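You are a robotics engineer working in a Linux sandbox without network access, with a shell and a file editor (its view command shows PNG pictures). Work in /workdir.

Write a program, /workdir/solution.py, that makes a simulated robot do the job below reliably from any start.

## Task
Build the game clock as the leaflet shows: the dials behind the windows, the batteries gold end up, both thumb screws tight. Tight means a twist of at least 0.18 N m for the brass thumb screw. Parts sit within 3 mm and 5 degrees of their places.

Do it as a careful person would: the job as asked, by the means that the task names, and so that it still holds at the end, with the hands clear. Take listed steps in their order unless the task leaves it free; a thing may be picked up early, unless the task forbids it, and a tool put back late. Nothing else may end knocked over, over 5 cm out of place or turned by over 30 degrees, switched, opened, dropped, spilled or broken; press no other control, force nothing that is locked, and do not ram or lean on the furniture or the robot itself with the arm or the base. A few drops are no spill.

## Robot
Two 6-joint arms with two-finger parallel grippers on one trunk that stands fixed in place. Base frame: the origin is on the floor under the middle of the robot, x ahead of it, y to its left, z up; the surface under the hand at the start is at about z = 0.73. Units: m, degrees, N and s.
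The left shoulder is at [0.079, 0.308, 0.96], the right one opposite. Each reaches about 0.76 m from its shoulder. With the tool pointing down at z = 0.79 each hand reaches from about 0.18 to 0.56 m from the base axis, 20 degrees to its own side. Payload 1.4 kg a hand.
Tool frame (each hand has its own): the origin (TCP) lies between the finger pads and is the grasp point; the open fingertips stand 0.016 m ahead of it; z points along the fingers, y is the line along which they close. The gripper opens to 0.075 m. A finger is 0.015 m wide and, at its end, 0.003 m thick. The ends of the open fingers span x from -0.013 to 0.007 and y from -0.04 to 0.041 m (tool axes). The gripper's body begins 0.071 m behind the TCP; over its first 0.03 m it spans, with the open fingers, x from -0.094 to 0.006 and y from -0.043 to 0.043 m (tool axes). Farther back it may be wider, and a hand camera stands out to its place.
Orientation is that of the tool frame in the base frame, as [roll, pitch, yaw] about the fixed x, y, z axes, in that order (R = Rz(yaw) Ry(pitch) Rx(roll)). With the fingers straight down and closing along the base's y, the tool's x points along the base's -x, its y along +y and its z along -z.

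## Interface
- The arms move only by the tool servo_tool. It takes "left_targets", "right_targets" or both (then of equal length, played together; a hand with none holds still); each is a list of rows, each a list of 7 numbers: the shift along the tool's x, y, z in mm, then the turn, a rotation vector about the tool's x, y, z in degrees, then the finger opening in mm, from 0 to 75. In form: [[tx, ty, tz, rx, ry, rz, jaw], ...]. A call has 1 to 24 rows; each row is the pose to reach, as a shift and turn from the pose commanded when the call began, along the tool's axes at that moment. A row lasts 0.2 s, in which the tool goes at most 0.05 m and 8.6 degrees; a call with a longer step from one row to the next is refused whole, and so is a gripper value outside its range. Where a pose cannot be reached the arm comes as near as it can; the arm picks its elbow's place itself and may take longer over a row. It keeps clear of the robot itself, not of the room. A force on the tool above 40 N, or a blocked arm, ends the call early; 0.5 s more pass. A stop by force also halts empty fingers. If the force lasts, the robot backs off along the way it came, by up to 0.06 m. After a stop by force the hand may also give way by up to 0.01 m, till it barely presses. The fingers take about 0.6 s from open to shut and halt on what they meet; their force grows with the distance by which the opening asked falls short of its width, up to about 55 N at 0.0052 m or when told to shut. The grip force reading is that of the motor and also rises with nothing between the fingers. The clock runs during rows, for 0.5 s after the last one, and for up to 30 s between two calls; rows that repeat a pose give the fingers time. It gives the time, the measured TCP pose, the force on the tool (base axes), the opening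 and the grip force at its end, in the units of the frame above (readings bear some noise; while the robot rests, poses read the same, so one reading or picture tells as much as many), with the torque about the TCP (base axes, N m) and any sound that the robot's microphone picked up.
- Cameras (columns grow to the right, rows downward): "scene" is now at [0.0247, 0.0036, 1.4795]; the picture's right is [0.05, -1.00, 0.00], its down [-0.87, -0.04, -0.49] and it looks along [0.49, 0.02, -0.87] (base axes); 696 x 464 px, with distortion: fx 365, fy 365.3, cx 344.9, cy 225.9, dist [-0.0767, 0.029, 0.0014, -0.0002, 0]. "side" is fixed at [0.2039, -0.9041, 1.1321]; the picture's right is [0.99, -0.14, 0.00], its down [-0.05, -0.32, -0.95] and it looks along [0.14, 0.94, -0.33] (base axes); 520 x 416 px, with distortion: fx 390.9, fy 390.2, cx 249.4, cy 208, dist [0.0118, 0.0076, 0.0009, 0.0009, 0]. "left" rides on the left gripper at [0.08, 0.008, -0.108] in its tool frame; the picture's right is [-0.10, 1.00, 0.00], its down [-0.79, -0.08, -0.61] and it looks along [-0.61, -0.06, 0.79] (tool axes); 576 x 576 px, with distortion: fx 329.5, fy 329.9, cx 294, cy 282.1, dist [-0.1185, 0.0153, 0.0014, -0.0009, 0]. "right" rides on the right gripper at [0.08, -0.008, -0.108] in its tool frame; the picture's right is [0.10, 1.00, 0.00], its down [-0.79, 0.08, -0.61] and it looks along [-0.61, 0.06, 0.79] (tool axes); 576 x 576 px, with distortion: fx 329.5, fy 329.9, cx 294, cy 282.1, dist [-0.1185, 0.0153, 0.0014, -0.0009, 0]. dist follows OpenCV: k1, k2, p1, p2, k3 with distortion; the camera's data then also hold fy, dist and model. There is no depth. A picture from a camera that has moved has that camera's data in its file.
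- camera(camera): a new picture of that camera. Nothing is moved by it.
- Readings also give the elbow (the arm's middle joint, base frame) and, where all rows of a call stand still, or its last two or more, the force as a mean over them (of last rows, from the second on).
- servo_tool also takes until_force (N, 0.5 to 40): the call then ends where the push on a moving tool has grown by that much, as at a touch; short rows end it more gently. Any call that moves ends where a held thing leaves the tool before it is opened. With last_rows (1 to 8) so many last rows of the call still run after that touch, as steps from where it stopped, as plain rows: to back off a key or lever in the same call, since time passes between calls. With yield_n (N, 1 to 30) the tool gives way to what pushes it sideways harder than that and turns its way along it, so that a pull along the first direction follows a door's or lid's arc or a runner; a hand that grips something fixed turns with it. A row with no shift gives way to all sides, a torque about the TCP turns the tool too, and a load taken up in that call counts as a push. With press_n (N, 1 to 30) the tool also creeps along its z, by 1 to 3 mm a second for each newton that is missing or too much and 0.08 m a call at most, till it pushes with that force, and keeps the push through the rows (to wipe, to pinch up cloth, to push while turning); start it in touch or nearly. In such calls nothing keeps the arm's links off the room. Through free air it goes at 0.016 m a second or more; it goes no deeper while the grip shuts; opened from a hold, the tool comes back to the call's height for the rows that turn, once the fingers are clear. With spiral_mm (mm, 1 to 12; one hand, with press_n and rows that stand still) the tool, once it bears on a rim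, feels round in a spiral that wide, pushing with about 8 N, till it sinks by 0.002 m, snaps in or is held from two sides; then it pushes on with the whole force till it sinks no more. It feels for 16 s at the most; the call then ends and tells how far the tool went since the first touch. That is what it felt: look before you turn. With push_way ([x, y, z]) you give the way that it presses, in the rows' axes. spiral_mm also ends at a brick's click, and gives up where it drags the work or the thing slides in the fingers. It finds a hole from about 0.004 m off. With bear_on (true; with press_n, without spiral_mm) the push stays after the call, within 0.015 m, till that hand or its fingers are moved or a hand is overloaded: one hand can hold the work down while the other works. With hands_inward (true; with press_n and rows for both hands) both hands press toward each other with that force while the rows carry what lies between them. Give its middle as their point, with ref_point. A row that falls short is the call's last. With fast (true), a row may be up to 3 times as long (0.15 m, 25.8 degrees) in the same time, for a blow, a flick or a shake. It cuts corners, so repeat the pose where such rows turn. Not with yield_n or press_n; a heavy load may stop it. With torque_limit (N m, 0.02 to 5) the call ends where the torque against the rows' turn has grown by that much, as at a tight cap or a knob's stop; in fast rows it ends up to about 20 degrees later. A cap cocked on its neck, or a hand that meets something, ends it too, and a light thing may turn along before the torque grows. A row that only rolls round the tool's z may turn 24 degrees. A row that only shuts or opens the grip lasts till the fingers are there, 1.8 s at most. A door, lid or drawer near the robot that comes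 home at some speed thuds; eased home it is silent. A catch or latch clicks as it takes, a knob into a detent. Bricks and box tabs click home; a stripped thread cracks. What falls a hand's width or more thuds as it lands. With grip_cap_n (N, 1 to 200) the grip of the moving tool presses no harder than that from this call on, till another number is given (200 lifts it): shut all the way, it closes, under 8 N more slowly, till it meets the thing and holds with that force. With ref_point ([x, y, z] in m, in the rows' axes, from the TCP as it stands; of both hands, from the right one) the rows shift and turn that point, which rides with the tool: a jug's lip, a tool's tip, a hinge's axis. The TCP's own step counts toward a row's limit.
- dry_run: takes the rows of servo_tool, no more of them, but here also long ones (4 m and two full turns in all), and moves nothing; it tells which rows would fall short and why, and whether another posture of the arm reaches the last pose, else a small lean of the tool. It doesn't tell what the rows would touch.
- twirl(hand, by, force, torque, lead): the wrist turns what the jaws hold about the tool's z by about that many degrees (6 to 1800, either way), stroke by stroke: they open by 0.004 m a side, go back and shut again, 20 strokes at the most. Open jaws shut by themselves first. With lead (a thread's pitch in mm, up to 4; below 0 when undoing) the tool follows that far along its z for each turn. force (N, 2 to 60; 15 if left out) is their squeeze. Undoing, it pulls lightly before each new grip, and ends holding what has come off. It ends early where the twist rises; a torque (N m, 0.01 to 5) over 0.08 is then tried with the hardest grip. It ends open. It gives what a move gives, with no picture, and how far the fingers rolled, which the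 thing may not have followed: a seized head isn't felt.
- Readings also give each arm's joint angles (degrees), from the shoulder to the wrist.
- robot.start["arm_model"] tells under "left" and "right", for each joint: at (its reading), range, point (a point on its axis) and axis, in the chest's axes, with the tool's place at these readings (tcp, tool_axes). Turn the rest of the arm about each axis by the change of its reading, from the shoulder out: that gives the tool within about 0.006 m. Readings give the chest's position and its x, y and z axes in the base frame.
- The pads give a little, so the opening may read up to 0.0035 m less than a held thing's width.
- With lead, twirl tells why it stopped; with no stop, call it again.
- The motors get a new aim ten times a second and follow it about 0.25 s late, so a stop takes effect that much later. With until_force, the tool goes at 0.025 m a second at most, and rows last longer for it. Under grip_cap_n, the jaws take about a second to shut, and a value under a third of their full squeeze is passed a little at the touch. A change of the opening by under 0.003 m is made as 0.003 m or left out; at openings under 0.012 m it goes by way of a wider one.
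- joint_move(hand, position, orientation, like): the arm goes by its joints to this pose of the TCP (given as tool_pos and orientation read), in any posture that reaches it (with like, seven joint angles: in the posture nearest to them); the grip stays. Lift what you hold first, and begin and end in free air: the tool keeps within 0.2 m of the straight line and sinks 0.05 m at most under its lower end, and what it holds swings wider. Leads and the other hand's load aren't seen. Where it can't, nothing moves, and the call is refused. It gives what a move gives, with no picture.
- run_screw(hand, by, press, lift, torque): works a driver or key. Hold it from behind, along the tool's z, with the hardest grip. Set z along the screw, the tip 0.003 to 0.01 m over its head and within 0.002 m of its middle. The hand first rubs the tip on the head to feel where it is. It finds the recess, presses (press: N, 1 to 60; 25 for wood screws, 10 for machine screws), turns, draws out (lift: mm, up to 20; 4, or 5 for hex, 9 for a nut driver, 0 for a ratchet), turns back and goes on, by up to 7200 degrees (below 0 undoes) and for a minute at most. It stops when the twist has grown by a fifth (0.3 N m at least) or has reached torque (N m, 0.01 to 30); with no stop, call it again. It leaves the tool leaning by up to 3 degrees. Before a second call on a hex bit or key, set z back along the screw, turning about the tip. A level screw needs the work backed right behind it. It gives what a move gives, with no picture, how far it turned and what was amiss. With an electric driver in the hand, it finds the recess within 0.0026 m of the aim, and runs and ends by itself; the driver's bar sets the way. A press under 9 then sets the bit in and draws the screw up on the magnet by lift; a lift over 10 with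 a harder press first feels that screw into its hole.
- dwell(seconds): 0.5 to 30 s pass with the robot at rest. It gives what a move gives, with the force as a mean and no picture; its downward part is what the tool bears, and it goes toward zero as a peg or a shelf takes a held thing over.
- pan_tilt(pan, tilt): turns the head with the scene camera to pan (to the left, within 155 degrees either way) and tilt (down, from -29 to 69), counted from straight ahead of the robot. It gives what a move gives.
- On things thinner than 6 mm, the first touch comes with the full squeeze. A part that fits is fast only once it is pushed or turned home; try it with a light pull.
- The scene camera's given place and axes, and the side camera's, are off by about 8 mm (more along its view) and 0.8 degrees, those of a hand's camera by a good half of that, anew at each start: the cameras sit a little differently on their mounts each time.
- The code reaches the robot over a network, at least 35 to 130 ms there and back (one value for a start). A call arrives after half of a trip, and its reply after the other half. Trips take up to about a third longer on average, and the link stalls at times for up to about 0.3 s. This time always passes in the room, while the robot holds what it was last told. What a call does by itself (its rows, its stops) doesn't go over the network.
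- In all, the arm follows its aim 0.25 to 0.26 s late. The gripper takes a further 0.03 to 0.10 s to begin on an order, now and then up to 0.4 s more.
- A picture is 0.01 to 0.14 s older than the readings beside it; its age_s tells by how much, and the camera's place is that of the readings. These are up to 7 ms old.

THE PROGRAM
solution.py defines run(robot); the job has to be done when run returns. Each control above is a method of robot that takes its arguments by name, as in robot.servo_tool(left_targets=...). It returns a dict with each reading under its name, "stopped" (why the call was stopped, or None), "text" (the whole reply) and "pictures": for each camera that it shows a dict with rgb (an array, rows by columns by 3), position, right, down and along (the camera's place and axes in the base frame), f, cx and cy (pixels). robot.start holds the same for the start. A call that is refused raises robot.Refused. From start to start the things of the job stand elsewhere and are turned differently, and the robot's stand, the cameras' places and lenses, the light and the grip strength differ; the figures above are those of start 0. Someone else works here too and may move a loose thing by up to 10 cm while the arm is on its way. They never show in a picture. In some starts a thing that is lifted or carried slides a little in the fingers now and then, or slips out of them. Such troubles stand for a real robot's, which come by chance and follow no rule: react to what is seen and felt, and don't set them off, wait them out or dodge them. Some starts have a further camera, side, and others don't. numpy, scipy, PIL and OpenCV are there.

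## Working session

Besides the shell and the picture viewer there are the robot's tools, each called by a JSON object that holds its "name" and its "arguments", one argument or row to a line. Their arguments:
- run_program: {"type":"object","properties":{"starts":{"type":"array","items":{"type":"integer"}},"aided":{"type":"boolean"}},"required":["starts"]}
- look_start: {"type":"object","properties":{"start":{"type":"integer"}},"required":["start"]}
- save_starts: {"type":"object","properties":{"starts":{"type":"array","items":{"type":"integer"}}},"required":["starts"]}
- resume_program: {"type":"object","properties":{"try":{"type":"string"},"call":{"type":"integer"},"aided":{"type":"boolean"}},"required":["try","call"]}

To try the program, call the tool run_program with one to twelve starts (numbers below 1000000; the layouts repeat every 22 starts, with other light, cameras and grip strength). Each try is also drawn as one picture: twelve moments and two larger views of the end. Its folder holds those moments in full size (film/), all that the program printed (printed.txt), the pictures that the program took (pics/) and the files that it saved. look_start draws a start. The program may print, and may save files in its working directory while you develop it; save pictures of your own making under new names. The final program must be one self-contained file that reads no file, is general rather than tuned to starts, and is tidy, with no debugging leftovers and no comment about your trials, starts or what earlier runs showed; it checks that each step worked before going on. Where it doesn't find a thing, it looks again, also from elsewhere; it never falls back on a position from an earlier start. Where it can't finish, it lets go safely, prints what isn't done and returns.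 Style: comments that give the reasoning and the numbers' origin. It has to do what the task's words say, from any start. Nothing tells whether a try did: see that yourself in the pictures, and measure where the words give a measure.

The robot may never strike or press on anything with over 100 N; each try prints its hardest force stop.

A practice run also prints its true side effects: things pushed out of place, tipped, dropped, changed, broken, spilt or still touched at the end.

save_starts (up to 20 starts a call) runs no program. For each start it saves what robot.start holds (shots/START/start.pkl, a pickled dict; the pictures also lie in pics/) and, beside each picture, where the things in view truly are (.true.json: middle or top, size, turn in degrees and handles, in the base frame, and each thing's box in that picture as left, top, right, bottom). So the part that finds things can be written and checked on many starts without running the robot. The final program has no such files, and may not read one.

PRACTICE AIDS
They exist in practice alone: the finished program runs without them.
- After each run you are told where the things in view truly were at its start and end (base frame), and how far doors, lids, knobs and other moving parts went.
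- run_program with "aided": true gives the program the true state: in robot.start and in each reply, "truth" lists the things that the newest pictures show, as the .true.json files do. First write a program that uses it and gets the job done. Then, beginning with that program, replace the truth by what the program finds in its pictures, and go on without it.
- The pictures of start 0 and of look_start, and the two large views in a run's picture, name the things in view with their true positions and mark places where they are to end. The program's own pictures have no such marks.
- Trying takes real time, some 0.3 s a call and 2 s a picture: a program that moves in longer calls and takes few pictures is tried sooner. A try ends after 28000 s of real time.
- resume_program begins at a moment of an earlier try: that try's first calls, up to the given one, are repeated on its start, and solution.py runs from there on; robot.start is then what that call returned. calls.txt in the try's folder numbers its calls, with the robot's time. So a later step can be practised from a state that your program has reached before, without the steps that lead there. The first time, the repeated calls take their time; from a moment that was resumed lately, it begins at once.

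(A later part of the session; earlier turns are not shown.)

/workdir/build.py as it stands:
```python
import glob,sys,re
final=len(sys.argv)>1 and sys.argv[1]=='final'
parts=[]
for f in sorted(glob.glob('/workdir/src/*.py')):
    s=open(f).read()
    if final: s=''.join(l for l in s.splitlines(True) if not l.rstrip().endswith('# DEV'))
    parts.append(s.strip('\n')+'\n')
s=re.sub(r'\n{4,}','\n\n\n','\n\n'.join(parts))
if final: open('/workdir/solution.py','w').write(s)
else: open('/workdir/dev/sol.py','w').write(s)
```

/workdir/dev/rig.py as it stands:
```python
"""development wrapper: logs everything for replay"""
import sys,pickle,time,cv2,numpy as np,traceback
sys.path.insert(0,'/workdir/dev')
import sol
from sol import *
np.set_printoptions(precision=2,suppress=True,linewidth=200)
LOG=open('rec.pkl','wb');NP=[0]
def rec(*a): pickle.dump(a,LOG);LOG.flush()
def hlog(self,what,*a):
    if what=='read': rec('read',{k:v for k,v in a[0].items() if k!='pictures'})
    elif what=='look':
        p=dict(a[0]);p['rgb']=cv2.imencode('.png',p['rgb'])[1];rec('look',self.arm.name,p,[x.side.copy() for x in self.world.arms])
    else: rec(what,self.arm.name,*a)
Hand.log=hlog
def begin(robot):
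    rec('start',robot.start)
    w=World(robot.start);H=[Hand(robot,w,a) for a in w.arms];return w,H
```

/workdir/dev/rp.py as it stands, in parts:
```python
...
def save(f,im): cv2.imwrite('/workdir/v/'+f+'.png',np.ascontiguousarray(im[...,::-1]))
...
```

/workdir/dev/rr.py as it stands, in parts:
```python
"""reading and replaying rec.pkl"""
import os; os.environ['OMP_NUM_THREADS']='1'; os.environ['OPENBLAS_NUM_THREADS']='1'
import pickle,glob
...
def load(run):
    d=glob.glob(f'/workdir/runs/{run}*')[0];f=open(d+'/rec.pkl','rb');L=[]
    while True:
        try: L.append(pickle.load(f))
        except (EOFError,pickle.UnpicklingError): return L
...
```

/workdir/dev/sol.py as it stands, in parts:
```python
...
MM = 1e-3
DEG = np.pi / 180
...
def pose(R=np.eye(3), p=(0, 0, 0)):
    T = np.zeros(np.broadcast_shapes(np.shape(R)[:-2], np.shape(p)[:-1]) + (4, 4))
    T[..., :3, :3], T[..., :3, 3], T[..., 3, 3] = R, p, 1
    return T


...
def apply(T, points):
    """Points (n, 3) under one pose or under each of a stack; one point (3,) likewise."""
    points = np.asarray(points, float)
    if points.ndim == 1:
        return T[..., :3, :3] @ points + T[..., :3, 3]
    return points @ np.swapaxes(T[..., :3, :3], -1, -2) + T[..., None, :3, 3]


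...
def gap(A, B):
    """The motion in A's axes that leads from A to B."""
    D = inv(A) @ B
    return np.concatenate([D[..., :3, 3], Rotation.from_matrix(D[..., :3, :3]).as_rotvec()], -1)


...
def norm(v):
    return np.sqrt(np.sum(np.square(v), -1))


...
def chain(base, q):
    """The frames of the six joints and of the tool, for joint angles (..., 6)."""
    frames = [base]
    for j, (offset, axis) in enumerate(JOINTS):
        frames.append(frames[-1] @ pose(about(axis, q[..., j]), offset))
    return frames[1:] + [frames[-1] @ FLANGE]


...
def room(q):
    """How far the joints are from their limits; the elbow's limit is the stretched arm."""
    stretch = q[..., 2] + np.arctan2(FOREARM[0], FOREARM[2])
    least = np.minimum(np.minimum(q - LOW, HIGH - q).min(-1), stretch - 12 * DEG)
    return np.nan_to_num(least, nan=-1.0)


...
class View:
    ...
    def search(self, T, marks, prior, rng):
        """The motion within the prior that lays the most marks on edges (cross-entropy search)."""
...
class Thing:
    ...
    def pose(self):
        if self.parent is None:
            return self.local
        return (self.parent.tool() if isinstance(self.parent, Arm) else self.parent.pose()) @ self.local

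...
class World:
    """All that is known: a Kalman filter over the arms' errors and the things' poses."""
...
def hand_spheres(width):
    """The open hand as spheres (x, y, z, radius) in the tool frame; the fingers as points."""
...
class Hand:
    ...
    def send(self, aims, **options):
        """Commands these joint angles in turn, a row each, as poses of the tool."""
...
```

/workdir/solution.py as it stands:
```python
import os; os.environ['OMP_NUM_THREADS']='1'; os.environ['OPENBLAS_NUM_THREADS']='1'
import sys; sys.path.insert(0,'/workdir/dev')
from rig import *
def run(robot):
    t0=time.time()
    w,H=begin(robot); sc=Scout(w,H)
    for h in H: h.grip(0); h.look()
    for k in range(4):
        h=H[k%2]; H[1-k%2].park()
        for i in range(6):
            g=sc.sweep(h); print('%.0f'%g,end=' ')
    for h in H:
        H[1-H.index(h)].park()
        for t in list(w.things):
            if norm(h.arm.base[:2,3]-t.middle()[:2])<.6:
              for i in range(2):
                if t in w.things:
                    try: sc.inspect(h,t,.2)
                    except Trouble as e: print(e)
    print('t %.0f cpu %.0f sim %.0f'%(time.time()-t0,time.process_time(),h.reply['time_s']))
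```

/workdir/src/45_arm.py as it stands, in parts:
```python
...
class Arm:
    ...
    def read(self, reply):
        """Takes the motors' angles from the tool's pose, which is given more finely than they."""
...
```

View /workdir/v/lay.png

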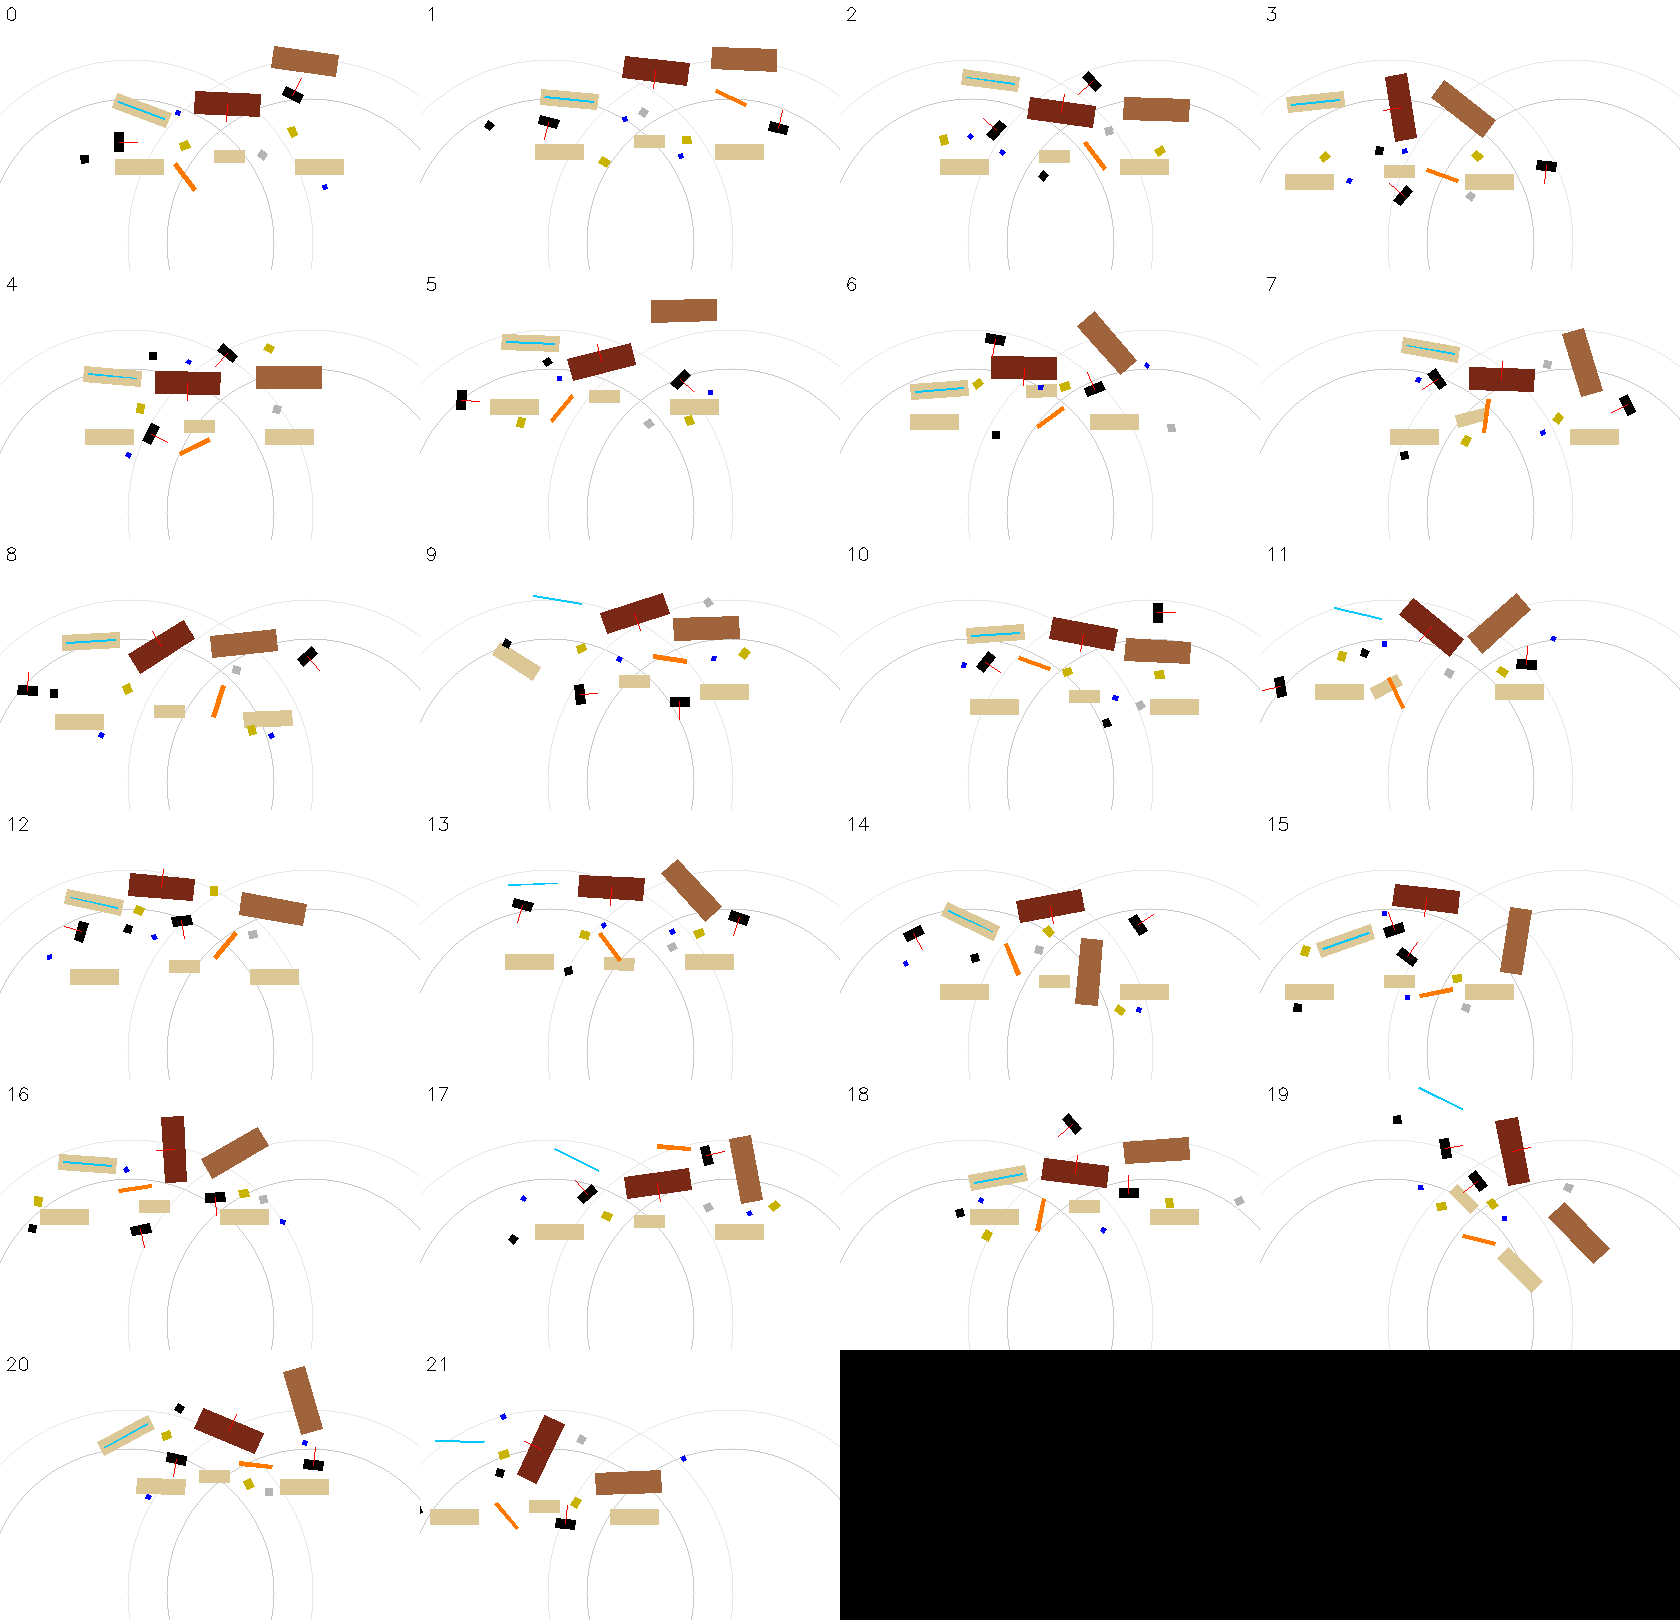

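```bash
cd /workdir; cat dev/layouts.py; cat dev/cal.py; ls v | head -50; ls runs; python - <<'E'
import json,glob
f=sorted(glob.glob('/workdir/shots/0/pics/*.true.json'))[0]
print(open(f).read()[:1500])
E
```

```text
import json,numpy as np,pickle
SHORT={'wooden clock case':'case','clear dial pane':'pane','clock movement':'movement','blue battery':'battery','black clock plunger':'black','white clock plunger':'white','orange rocker bar':'rocker','wooden clock top':'top','brass thumb screw':'screw','small parts holder':'holder','rocker rest':'rest','pane holder':'stand'}
def layout(s):
    d={}
    for st in [s%22,s%22+22,s%22+44]:
        for c in ['scene','left','right','side']:
            try: t=json.load(open(f'/workdir/shots/{st}/pics/000_{c}.true.json'))
            except: continue
            for th in t['things']:
                if th['name'] not in SHORT: continue
                k=SHORT[th['name']]
                if not any(kk[0]==k and np.linalg.norm(np.subtract(kk[1],th['centre']))<0.01 for kk in d): d[(k,tuple(th['centre']))]=th
    return sorted([(k[0],np.array(k[1]),th['yaw'],th['tilt']) for k,th in d.items()],key=lambda t:t[0])
"""collects all accepted sightings (camera-frame pose + information) for batch work"""
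from rr import *
def collect(run):
    out=[];oa=World.accept
    def acc(w,arm,t,fit):
        cam=arm.camera();ok=oa(w,arm,t,fit)
        if ok and t.kind!='pane': out.append(dict(n=w.pictures,arm=arm.name,q=arm.q.copy(),side=arm.side.copy(),kind=t.kind,Tc=fit.cam,M=fit.matrix,pose=t.pose(),score=fit.score,share=fit.share))
        return ok
    ot=World.trial
    def tr(w,arm,*a):
        f=ot(w,arm,*a)
        if f: f.cam=inv(arm.camera())@f.pose@nudge(np.linalg.solve(f.matrix+np.diag([1e2]*3+[1]*3),f.vector-f.matrix@f.motion))
        return f
    World.accept,World.trial=acc,tr
    w=play(run);World.accept,World.trial=oa,ot;s=int(run.split('start')[1]);print(run,w.pictures,compare(w,s,False))
    for a in w.arms: print(a.errors[:3].ravel()/DEG,a.errors[5]*np.r_[[1000]*3,[57.3]*3],a.gauged)
    pickle.dump((out,w.arms,[(t.kind,t.pose()) for t in w.things]),open(f'/tmp/cal_{run}.pkl','wb'))
if __name__=='__main__':
    for r in sys.argv[1:]: collect(r)
a.png
all0.png
all1.png
b.png
lay.png
003_start0
004_start4
006_start26
006_start4
006_start48
007_start26
008_start4
009_start4
010_start4
011_start4
012_start1
012_start4
012_start7
013_start1
013_start4
013_start7
014_start4
014_start7
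015_start12
015_start20
015_start7
{"time_s": 0.0, "things": [{"name": "wooden clock case", "centre": [0.52, -0.025, 0.782], "size": [0.216, 0.072, 0.104], "yaw": -93.0, "tilt": 0, "foot_top_z": [0.73, 0.834], "box": [-28, 288, 106, 373]}, {"name": "clear dial pane", "centre": [0.498, 0.262, 0.778], "size": [0.162, 0.003, 0.086], "yaw": -110.0, "tilt": 1, "foot_top_z": [0.735, 0.821], "box": [120, 280, 250, 338]}, {"name": "clock movement", "centre": [0.393, 0.336, 0.768], "size": [0.064, 0.03, 0.076], "yaw": -1.0, "tilt": 0, "foot_top_z": [0.73, 0.806], "box": [209, 194, 250, 265]}, {"name": "blue battery", "centre": [0.491, 0.139, 0.755], "size": [0.014, 0.014, 0.05], "yaw": 164.0, "tilt": 0, "foot_top_z": [0.73, 0.78], "box": [103, 282, 125, 310]}, {"name": "black clock plunger", "centre": [0.336, 0.451, 0.75], "size": [0.024, 0.024, 0.04], "yaw": -176.0, "tilt": 0, "foot_top_z": [0.73, 0.769], "box": [314, 164, 336, 188]}, {"name": "clock movement", "centre": [0.55, -0.243, 0.768], "size": [0.064, 0.03, 0.076], "yaw": 63.0, "tilt": 0, "foot_top_z": [0.73, 0.806]}, {"name": "blue battery", "centre": [0.243, -0.35, 0.755], "size": [0.014, 0.014, 0.05], "yaw": -173.0, "tilt": 0, "foot_top_z": [0.73, 0.78]}, {"name": "white clock plunger", "centre": [0.35, -0.141, 0.75], "size": [0.024, 0.024, 0.04], "yaw": 53.0, "tilt": 0, "foot_top_z": [0.73, 0.769]}, {"name": "orange rocker bar", "centre": [0.277, 0.116, 0.734], "size": [0.11, 0.012, 0.008], "yaw": 38.0, "tilt": 0, "foot_top_z": [0.73, 0.738], "box": [-7, 1
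```

View /workdir/start0/pics/000_scene.png

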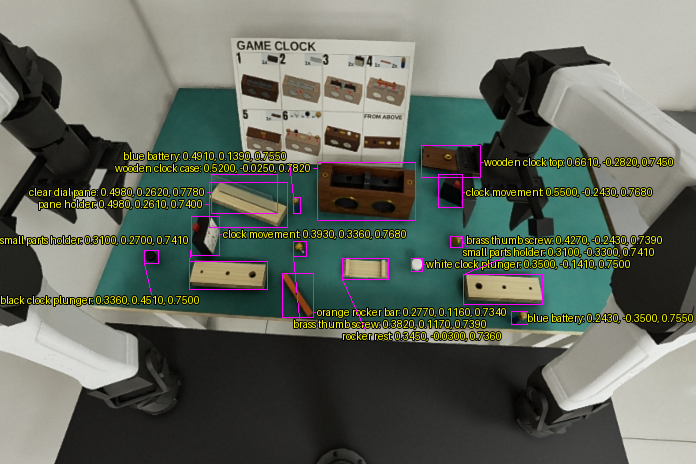

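```bash
cd /workdir/dev; python ../build.py; python - <<'E'
from rr import *
L=load('015_start7')
R=[x for x in L if x[0] in('read','follow')]
for x in R[-5:]:
    if x[0]=='read': print(x[1]['text'][:900]);print('---')
    else: print(x[1],x[2]/DEG,x[3]/DEG,x[5]/DEG)
print(L[0][1].keys())
print(L[0][1]['arm_model'])
E
tail -5 /workdir/runs/015_start7/calls.txt | cut -c1-300
```

```text
time_s: 171.7
left_tool_pos: [0.3827, -0.0612, 0.8631]
left_orientation: [175.2, 10.2, 76.7]
left_contact_force: [-5.2, 7.1, -0.2]
left_ft_torque: [-0.07, -0.04, 0.06]
left_width: 0.0
left_grip_force: 42.1
left_joint angles: [50.5, 48.6, 0.0, 61.5, 60.0, 84.8, -51.9]
left_elbow: [0.1992, 0.1319, 1.1351]
right_tool_pos: [0.2166, -0.4576, 1.0771]
right_orientation: [-179.9, 20.4, 135.2]
right_contact_force: [0.9, -0.5, 0.9]
right_ft_torque: [-0.07, 0.0, 0.03]
right_width: 0.0
right_grip_force: 41.8
right_joint angles: [-45.1, -15.5, 0.0, 95.1, 80.0, 90.0, -0.3]
right_elbow: [0.0242, -0.2639, 1.2141]
left joints allow a turn about the tool's z of: [60.0, -170.0]
chest position: [-0.0001, 0.0, 0.9598]
chest axes: [[1.0, 0.0, 0.0], [0.0, 1.0, 0.0], [0.0, 0.0, 1.0]]
---
time_s: 173.9
left_tool_pos: [0.2912, -0.1868, 0.8737]
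left_orientation: [167.4, 9.1, 40.5]
left_contact_force: [-0.3, 1.4, 0.5]
left_ft_torque: [0.02, 0.01, 0.04]
left_width: 0.0
left_grip_force: 42.8
left_joint angles: [67.6, 55.7, 0.0, 47.3, 62.2, 85.5, -70.3]
left_elbow: [0.151, 0.08, 1.1092]
right_tool_pos: [0.2165, -0.4576, 1.077]
right_orientation: [-179.9, 20.4, 135.2]
right_contact_force: [1.7, 0.3, -0.1]
right_ft_torque: [-0.07, 0.03, 0.03]
right_width: 0.0
right_grip_force: 41.9
right_joint angles: [-45.1, -15.5, 0.0, 95.1, 80.0, 90.0, -0.3]
right_elbow: [0.0242, -0.2639, 1.2141]
left joints allow a turn about the tool's z of: [40.0, -30.0]
chest position: [-0.0001, 0.0, 0.9598]
chest axes: [[1.0, 0.0, 0.0], [0.0, 1.0, 0.0], [0.0, 0.0, 1.0]]
---
left [-67.5   56.28 -44.02 -27.54  -4.85 -70.64] [-67.79  56.86 -43.85 -27.22  -4.34 -70.91] [-67.59  55.68 -42.74 -27.78  -4.53 -70.31]
time_s: 176.5
left_tool_pos: [0.2771, -0.1913, 0.8232]
left_orientation: [159.2, -13.7, 27.6]
left_contact_force: [0.8, 1.1, 0.5]
left_ft_torque: [-0.09, 0.08, 0.02]
left_width: 0.0
left_grip_force: 42.4
left_joint angles: [76.0, 52.8, 0.0, 70.8, 38.4, 107.4, -81.8]
left_elbow: [0.1159, 0.0771, 1.1199]
left hand out of reach, approached as far as the arm can: row 7 (row 7: the arm would meet the robot's body; short by 0.009 m and 6.0 degrees)
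right_tool_pos: [0.2165, -0.4576, 1.077]
right_orientation: [-179.9, 20.4, 135.2]
right_contact_force: [0.0, 0.6, 1.2]
right_ft_torque: [-0.06, 0.02, 0.01]
right_width: 0.0
right_grip_force: 41.5
right_joint angles: [-45.1, -15.5, 0.0, 95.1, 80.0, 90.0, -0.3]
right_elbow: [0.0242, -0.2639, 1.2141]
left joints allow a turn about the tool's z of: [0.0, -200.0]
chest position: [-0.0001, 0.0, 0.9598]
chest axes: [[1.0, 0.0, 0.0], [0.0, 1.0, 0.0], [0.0, 
---
left [-86.4   48.64   8.88 -79.51  45.01 -96.03] [-86.65  47.89   9.4  -80.19  45.41 -96.42] [-75.93  52.84 -19.33 -51.42  17.36 -81.75]
dict_keys(['stopped', 'text', 'time_s', 'left_tool_pos', 'left_orientation', 'left_contact_force', 'left_ft_torque', 'left_width', 'left_grip_force', 'left_joint angles', 'left_elbow', 'right_tool_pos', 'right_orientation', 'right_contact_force', 'right_ft_torque', 'right_width', 'right_grip_force', 'right_joint angles', 'right_elbow', 'chest position', 'chest axes', 'pictures', 'arm_model'])
{'left': {'at': [41.87, 12.24, 0.0, 89.42, 77.83, 89.82, 41.61], 'range': [[-148.0, 173.0], [-88.0, 118.0], [0.0, 0.0], [2.0, 175.0], [-88.0, 88.0], [2.0, 178.0], [-118.0, 118.0]], 'point': [[0.06, 0.3, -0.0409], [0.0749, 0.2866, 0.0], [0.0749, 0.2866, 0.0], [0.1166, 0.2493, 0.258], [0.3043, 0.081, 0.2672], [0.3342, 0.0543, 0.1936], [0.3049, 0.0803, 0.1579]], 'axis': [[0.0, 0.0, -1.0], [0.6674, 0.7447, 0.0], [0.0, 0.0, 0.0], [0.6674, 0.7447, 0.0], [0.6674, 0.7447, 0.0], [0.7447, -0.6674, 0.0089], [-0.0046, 0.0083, 1.0]], 'slides': [False, False, False, False, False, False, False], 'tcp': [0.2615, 0.0794, 0.0268], 'tool_axes': [[-1.0, 0.0045, -0.0046], [0.0045, 1.0, -0.0083], [0.0046, -0.0083, -1.0]]}, 'right': {'at': [8.89, 3.34, 0.0, 99.76, 76.58, 89.44, 8.71], 'range': [[-148.0, 173.0], [-88.0, 118.0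], [0.0, 0.0], [2.0, 175.0], [-88.0, 88.0], [2.0, 178.0], [-118.0, 118.0]], 'point': [[0.06, -0.3, -0.0409], [0.0798, -0.2969, 0.0], [0.0798, -0.2969, 0.0], [0.095, -0.2945, 0.2636], [0.3442, -0.2555, 0.2664], [0.3836, -0.2494, 0.1927], [0.3447, -0.2551, 0.1572]], 'axis': [[0.0, 0.0, 1.0], [-0.1545, 0.988, 0.0], [0.0, 0.0, 0.0], [-0.1545, 0.988, 0.0], [-0.1545, 0.988, 0.0], [-0.988, -0.1545, -0.0055], [0.0039, 0.0106, -0.9999]], 'slides': [False, False, False, False, False, False, False], 'tcp': [0.3012, -0.2539, 0.026], 'tool_axes': [[-1.0, -0.003, -0.004], [-0.0031, 0.9999, 0.0105], [0.0039, 0.0106, -0.9999]]}}
70 165.8 s camera
71 171.7 s servo_tool
72 173.9 s servo_tool
73 174.0 s camera
74 176.5 s servo_tool
```

```bash
cd /workdir/dev; python - <<'E'
from rr import *
L=load('015_start7');w=World(L[0][1]);a=w.arms[0]
for q in ([-75.93,52.84,-19.33,-51.42,17.36,-81.75],[-78,52,-14,-56,22,-84]):
    F=chain(a.base,np.array(q)*DEG);S=hand_spheres(0);P=apply(F[-1],S[:,:3]);i=np.argmin(P[:,0]-S[:,3]);print(P[i]*1000,S[i]*1000,[np.round(f[:3,3]*1000) for f in F])
import pickle
for s in (0,7,12,19):
    S=pickle.load(open(f'/workdir/shots/{s}/start.pkl','rb'));print(s,S['pictures']['scene']['position'],S['pictures'].keys(),[k for k in S if 'head' in k])
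ims=[cv2.resize(pickle.load(open(f'/workdir/shots/{s}/start.pkl','rb'))['pictures']['side']['rgb'],(520,416)) for s in range(22) if 'side' in pickle.load(open(f'/workdir/shots/{s}/start.pkl','rb'))['pictures']]
print(len(ims));save('a',np.vstack([np.hstack(ims[:3]),np.hstack(ims[3:6])]))
E
```

```text
[ 179.37 -175.9   963.55] [ -44.    0. -166.   42.] [array([ 60., 300., 960.]), array([ 65., 281., 960.]), array([ 116.,   77., 1119.]), array([ 174., -154., 1034.]), array([ 179., -176.,  964.]), array([ 179., -176.,  964.]), array([ 277., -191.,  823.])]
[ 160.11 -170.46  948.34] [ -44.    0. -166.   42.] [array([ 60., 300., 960.]), array([ 64., 280., 960.]), array([ 107.,   77., 1123.]), array([ 155., -148., 1019.]), array([ 160., -170.,  949.]), array([ 160., -170.,  949.]), array([ 269., -186.,  816.])]
0 [0.02 0.   1.48] dict_keys(['scene', 'right', 'left', 'side']) ['head pan, tilt']
7 [ 0.48 -0.11  1.82] dict_keys(['scene', 'right', 'left', 'side']) []
12 [0.05 0.03 2.21] dict_keys(['scene', 'right', 'left', 'side']) []
19 [0.54 0.34 1.8 ] dict_keys(['scene', 'right', 'left', 'side']) []
22
```

View /workdir/v/a.png

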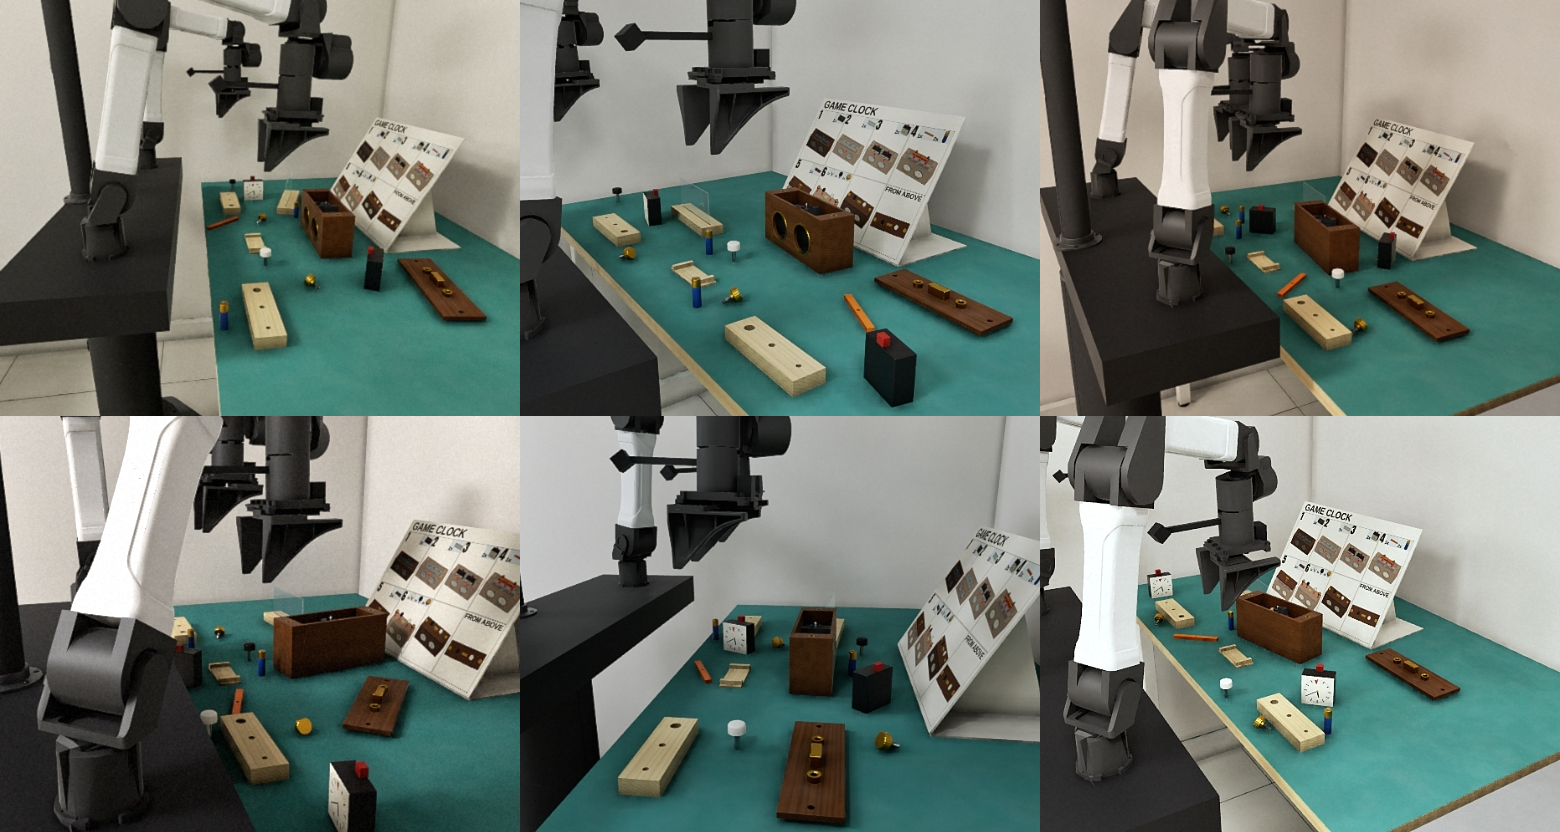

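```bash
cd /workdir; cat > solution.py <<'E'
import os; os.environ['OMP_NUM_THREADS']='1'; os.environ['OPENBLAS_NUM_THREADS']='1'
import sys; sys.path.insert(0,'/workdir/dev')
from rig import *
def run(robot):
    w,H=begin(robot)
    h=H[0]; a=h.arm
    H[1].send(list(np.linspace(H[1].aim,np.array([-45,-15,5,-10,0,0])*DEG,8)))
    h.send(list(np.linspace(h.aim,np.array([-10,10,0,-20,0,0])*DEG,8)))
    rng=np.random.default_rng(1); out=[]
    q=rng.uniform((-100,-60,-65,-90,-70,-112),(60,100,84,70,70,112),(200000,6))*DEG; q[:,3]-=q[:,1]+q[:,2]
    q=q[room(q)>2*DEG]; F=chain(a.base,q); p=F[-1][:,:3,3]
    m=(p[:,2]>.74)&(p[:,2]<1.0)&(p[:,0]>.17)&(p[:,0]<.4)&(F[-1][:,2,2]<-.3); q=q[m][:4000]
    S=hand_spheres(.075); P=apply(chain(a.base,q)[-1],S[:,:3])
    d=np.maximum(P[...,0]-.15,P[...,2]-.90)-S[:,3]; q=q[(d.min(1)<.03)&(d.min(1)>-.02)&((P[...,2]-S[:,3]).min(1)>.73)][:200]
    T0=chain(a.base,h.aim)[-1]
    for g in q:
        path=np.linspace(h.aim,g,25)[1:]
        rows=np.c_[gap(T0,chain(a.base,path)[-1])/np.repeat((MM,DEG),3),np.full(24,75)]
        try: t=robot.dry_run(left_targets=rows.tolist())['text']
        except robot.Refused as e: t='REF '+str(e)
        out.append((path,t))
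    pickle.dump(out,open('dry.pkl','wb'))
    for p,t in out[:4]: print(t[:500])
E
```

```text
(no output)
```

{"name": "run_program", "arguments": {
  "starts": [7]
}}

```text
start 7: the program ran to its end; ended at 30 s after 204 calls; force stops 0; side effects: none; picture: runs/016_start7/film.png
truly, at the start (base frame, m): wooden clock case middle [0.502, -0.073, 0.782], turned 88.0 degrees; clear dial pane middle [0.601, 0.165, 0.778], turned -100.0 degrees; clock movement middle [0.502, 0.143, 0.768], turned -144.0 degrees; blue battery middle [0.5, 0.205, 0.755], turned 158.0 degrees; black clock plunger middle [0.249, 0.252, 0.75], turned 102.0 degrees; clock movement middle [0.417, -0.492, 0.768], turned -155.0 degrees; blue battery middle [0.325, -0.211, 0.755], turned -165.0 degrees; white clock plunger middle [0.553, -0.225, 0.75], turned -8.0 degrees; orange rocker bar middle [0.38, -0.021, 0.744], turned -8.0 degrees; wooden clock top middle [0.558, -0.342, 0.745], turned 17.0 degrees; brass thumb screw middle [0.296, 0.046, 0.739], turned 63.0 degrees; brass thumb screw middle [0.372, -0.261, 0.739], turned -131.0 degrees; small parts holder middle [0.31, -0.38, 0.741], turned -90.0 degrees; rocker rest middle [0.374, 0.028, 0.736], turned -75.0 degrees; small parts holder middle [0.31, 0.22, 0.741], turned -90.0 degrees; pane holder middle [0.601, 0.165, 0.74], turned -100.0 degrees
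truly, at the end (base frame, m): wooden clock case middle [0.502, -0.073, 0.782], turned 88.0 degrees; clear dial pane middle [0.601, 0.165, 0.778], turned -100.0 degrees; clock movement middle [0.502, 0.143, 0.768], turned -144.0 degrees; blue battery middle [0.5, 0.205, 0.755], turned 158.0 degrees; black clock plunger middle [0.249, 0.252, 0.75], turned 102.0 degrees; clock movement middle [0.417, -0.492, 0.768], turned -155.0 degrees; blue battery middle [0.325, -0.211, 0.755], turned -165.0 degrees; white clock plunger middle [0.553, -0.225, 0.75], turned -8.0 degrees; orange rocker bar middle [0.38, -0.021, 0.744], turned -8.0 degrees; wooden clock top middle [0.558, -0.342, 0.745], turned 17.0 degrees; brass thumb screw middle [0.296, 0.046, 0.739], turned 63.0 degrees; brass thumb screw middle [0.372, -0.261, 0.739], turned -131.0 degrees; small parts holder middle [0.31, 0.22, 0.741], turned -90.0 degrees; rocker rest middle [0.374, 0.028, 0.736], turned -75.0 degrees; pane holder middle [0.601, 0.165, 0.74], turned -100.0 degrees; small parts holder middle [0.31, -0.38, 0.741], turned -90.0 degrees
every row is in reach
every row is in reach
every row is in reach
every row is in reach
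```

```bash
cd /workdir/dev; python - <<'E'
from rr import *
import re
O=pickle.load(open('/workdir/runs/016_start7/dry.pkl','rb'));print(len(O))
base=pose(p=(.06,.3,.96));S=hand_spheres(.075);ok=[];bad=[]
for path,t in O:
    F=chain(base,path);P=apply(F[-1],S[:,:3]);d=norm(np.maximum(P[...,[0,2]]-(.15,.9),0))+np.minimum(np.maximum(P[...,0]-.15,P[...,2]-.9),0)-S[:,3]
    if 'every row' in t: ok.append(d.min())
    else:
        k=int(re.search(r'(\d+)',t).group(1))-1;i=d[k].argmin();bad.append(d[k].min())
        if len(bad)<25: print('%.0f'%(d[k].min()*1000),P[k,i]*1000,S[i]*1000,F[4][k,:3,3]*1000,t[:90])
print(np.sort(ok)[:40]*1000);print(np.sort(bad)[::-1]*1000)
E
```

```text
200
3 [ 152.83 -129.43  800.41] [  6.5 -40.   16.    0. ] [ 320.93 -112.59  894.45] left hand would fall short: row 23, 24 (row 23: the arm would meet the robot's body; short
11 [178.22 -27.59 841.54] [-82. -36. -85.  17.] [229.35  36.64 892.62] left hand would fall short: row 24 (row 24: the arm would meet the robot's body; short by 
9 [159.48  82.3  805.42] [ 6.5 40.  16.   0. ] [331.14 102.71 892.03] left hand would fall short: row 22, 23, 24 (row 22: the arm would meet the robot's body; s
23 [156.4  209.33 921.84] [-6. 40. 16.  0.] [ 154.3   352.3  1047.66] left hand would fall short: row 19, 20, 21, 22, 23, 24 (row 19: the arm would meet the rob
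21 [155.24 199.85 937.55] [-82.   0. -85.  17.] [ 151.62  164.2  1019.83] left hand would fall short: row 18, 19, 20, 21, 22, 23, 24 (row 18: the arm would meet the
-4 [170.64 -41.22 837.2 ] [  90.    0. -120.   25.] [250.94 -58.99 952.68] left hand would fall short: row 24 (row 24: the arm would meet the robot's body; short by 
-9 [141.39 168.9  882.68] [-85.  -62.5 -75.    0. ] [198.67 148.91 983.88] left hand would fall short: row 24 (row 24: the arm would meet the robot's body; short by 
-2 [ 172.78 -146.39  769.69] [  90.    0. -120.   25.] [ 228.76 -171.91  897.42] left hand would fall short: row 24 (row 24: the arm would meet the robot's body; short by 
-20 [ 155.1  -162.14  858.07] [  90.    0. -120.   25.] [ 239.55 -173.86  971.34] left hand would fall short: row 24 (row 24: the arm would meet the robot's body; short by 
39 [153.31 307.96 938.48] [ -6. -40.  16.   0.] [ 116.88  224.86 1105.95] left hand would fall short: row 21, 22, 23, 24 (row 21: the arm would meet the robot's bod
9 [157.62 250.98 904.17] [ 6.5 41.5  4.   0. ] [ 167.    358.53 1051.21] left hand would fall short: row 23, 24 (row 23: the arm would meet the robot's body; short
-6 [169.32 146.09 855.32] [  90.    0. -120.   25.] [241.26 128.48 976.2 ] left hand would fall short: row 23, 24 (row 23: the arm would meet the robot's body; short
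-3 [147.2  451.46 854.62] [  6.5 -40.   16.    0. ] [267.21 332.12 948.1 ] left hand would fall short: row 24 (row 24: the arm would meet the robot's body; short by 
30 [178.77 357.71 909.06] [  6.5  62.5 -59.    0. ] [ 234.36  405.97 1021.09] left hand would fall short: row 19, 20, 21, 22, 23, 24 (row 19: the arm would meet the rob
-6 [161.45 123.18 875.29] [-82. -36. -85.  17.] [121.05 109.57 962.09] left hand would fall short: row 23, 24 (row 23: the arm would meet the robot's body; short
-1 [148.93 397.29 877.14] [-62.   62.5 -59.    0. ] [240.35 321.03 916.74] left hand would fall short: row 24 (row 24: the arm would meet the robot's body; short by 
23 [ 190.38 -267.05  872.68] [-82. -36. -85.  17.] [ 266.83 -243.17  926.86] left hand would fall short: row 24 (row 24: the arm would meet the robot's body; short by 
10 [159.88 238.31 820.29] [  6.5 -62.5 -75.    0. ] [223.79 149.74 873.81] left hand would fall short: row 23, 24 (row 23: the arm would meet the robot's body; short
34 [193.07 238.29 927.24] [ -5. -36. -85.  17.] [156.67 185.04 999.81] left hand would fall short: row 23, 24 (row 23: the arm would meet the robot's body; short
-4 [188.05 155.51 850.34] [ -44.    0. -166.   42.] [187.82 155.41 850.51] left hand would fall short: row 24 (row 24: the arm would meet the robot's body; short by 
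4 [179.44 421.38 814.08] [  90.    0. -120.   25.] [257.9  403.28 930.77] left hand would fall short: row 24 (row 24: the arm would meet the robot's body; short by 
-3 [145.51 332.61 896.68] [ 6.5 41.5  4.   0. ] [ 151.09  334.2  1079.  ] left hand would fall short: row 23, 24 (row 23: the arm would meet the robot's body; short
18 [166.66 480.14 905.81] [ 6.5 42.   0.   0. ] [ 203.82  391.97 1056.86] left hand would fall short: row 22, 23, 24 (row 22: the arm would meet the robot's body; s
-1 [148.73 312.   847.79] [-85.   62.5 -75.    0. ] [161.25 372.28 948.46] left hand would fall short: row 24 (row 24: the arm would meet the robot's body; short by 
[-18.09 -18.08 -16.51 -16.44 -15.19 -14.88 -13.31 -12.93 -12.33 -11.46 -11.25 -10.97 -10.53  -9.88  -9.57  -9.19  -7.72  -5.47  -5.45  -5.41  -5.11  -4.12  -4.1   -3.41  -3.41  -3.32  -2.86  -2.75
  -2.69  -2.64  -2.17  -0.96  -0.82  -0.62  -0.62  -0.52  -0.33  -0.02   0.69   0.71]
[ 59.38  45.37  38.63  33.95  31.94  30.16  23.38  22.96  22.75  20.91  17.64  17.32  17.04  12.27  11.6   11.43  11.35  11.22  10.66   9.88   9.48   8.69   4.89   4.44   2.83  -1.07  -1.27  -2.22
  -2.8   -3.11  -3.32  -3.95  -4.17  -4.36  -5.55  -5.68  -6.36  -8.38  -8.61  -8.82 -15.43 -18.09 -19.9 ]
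```

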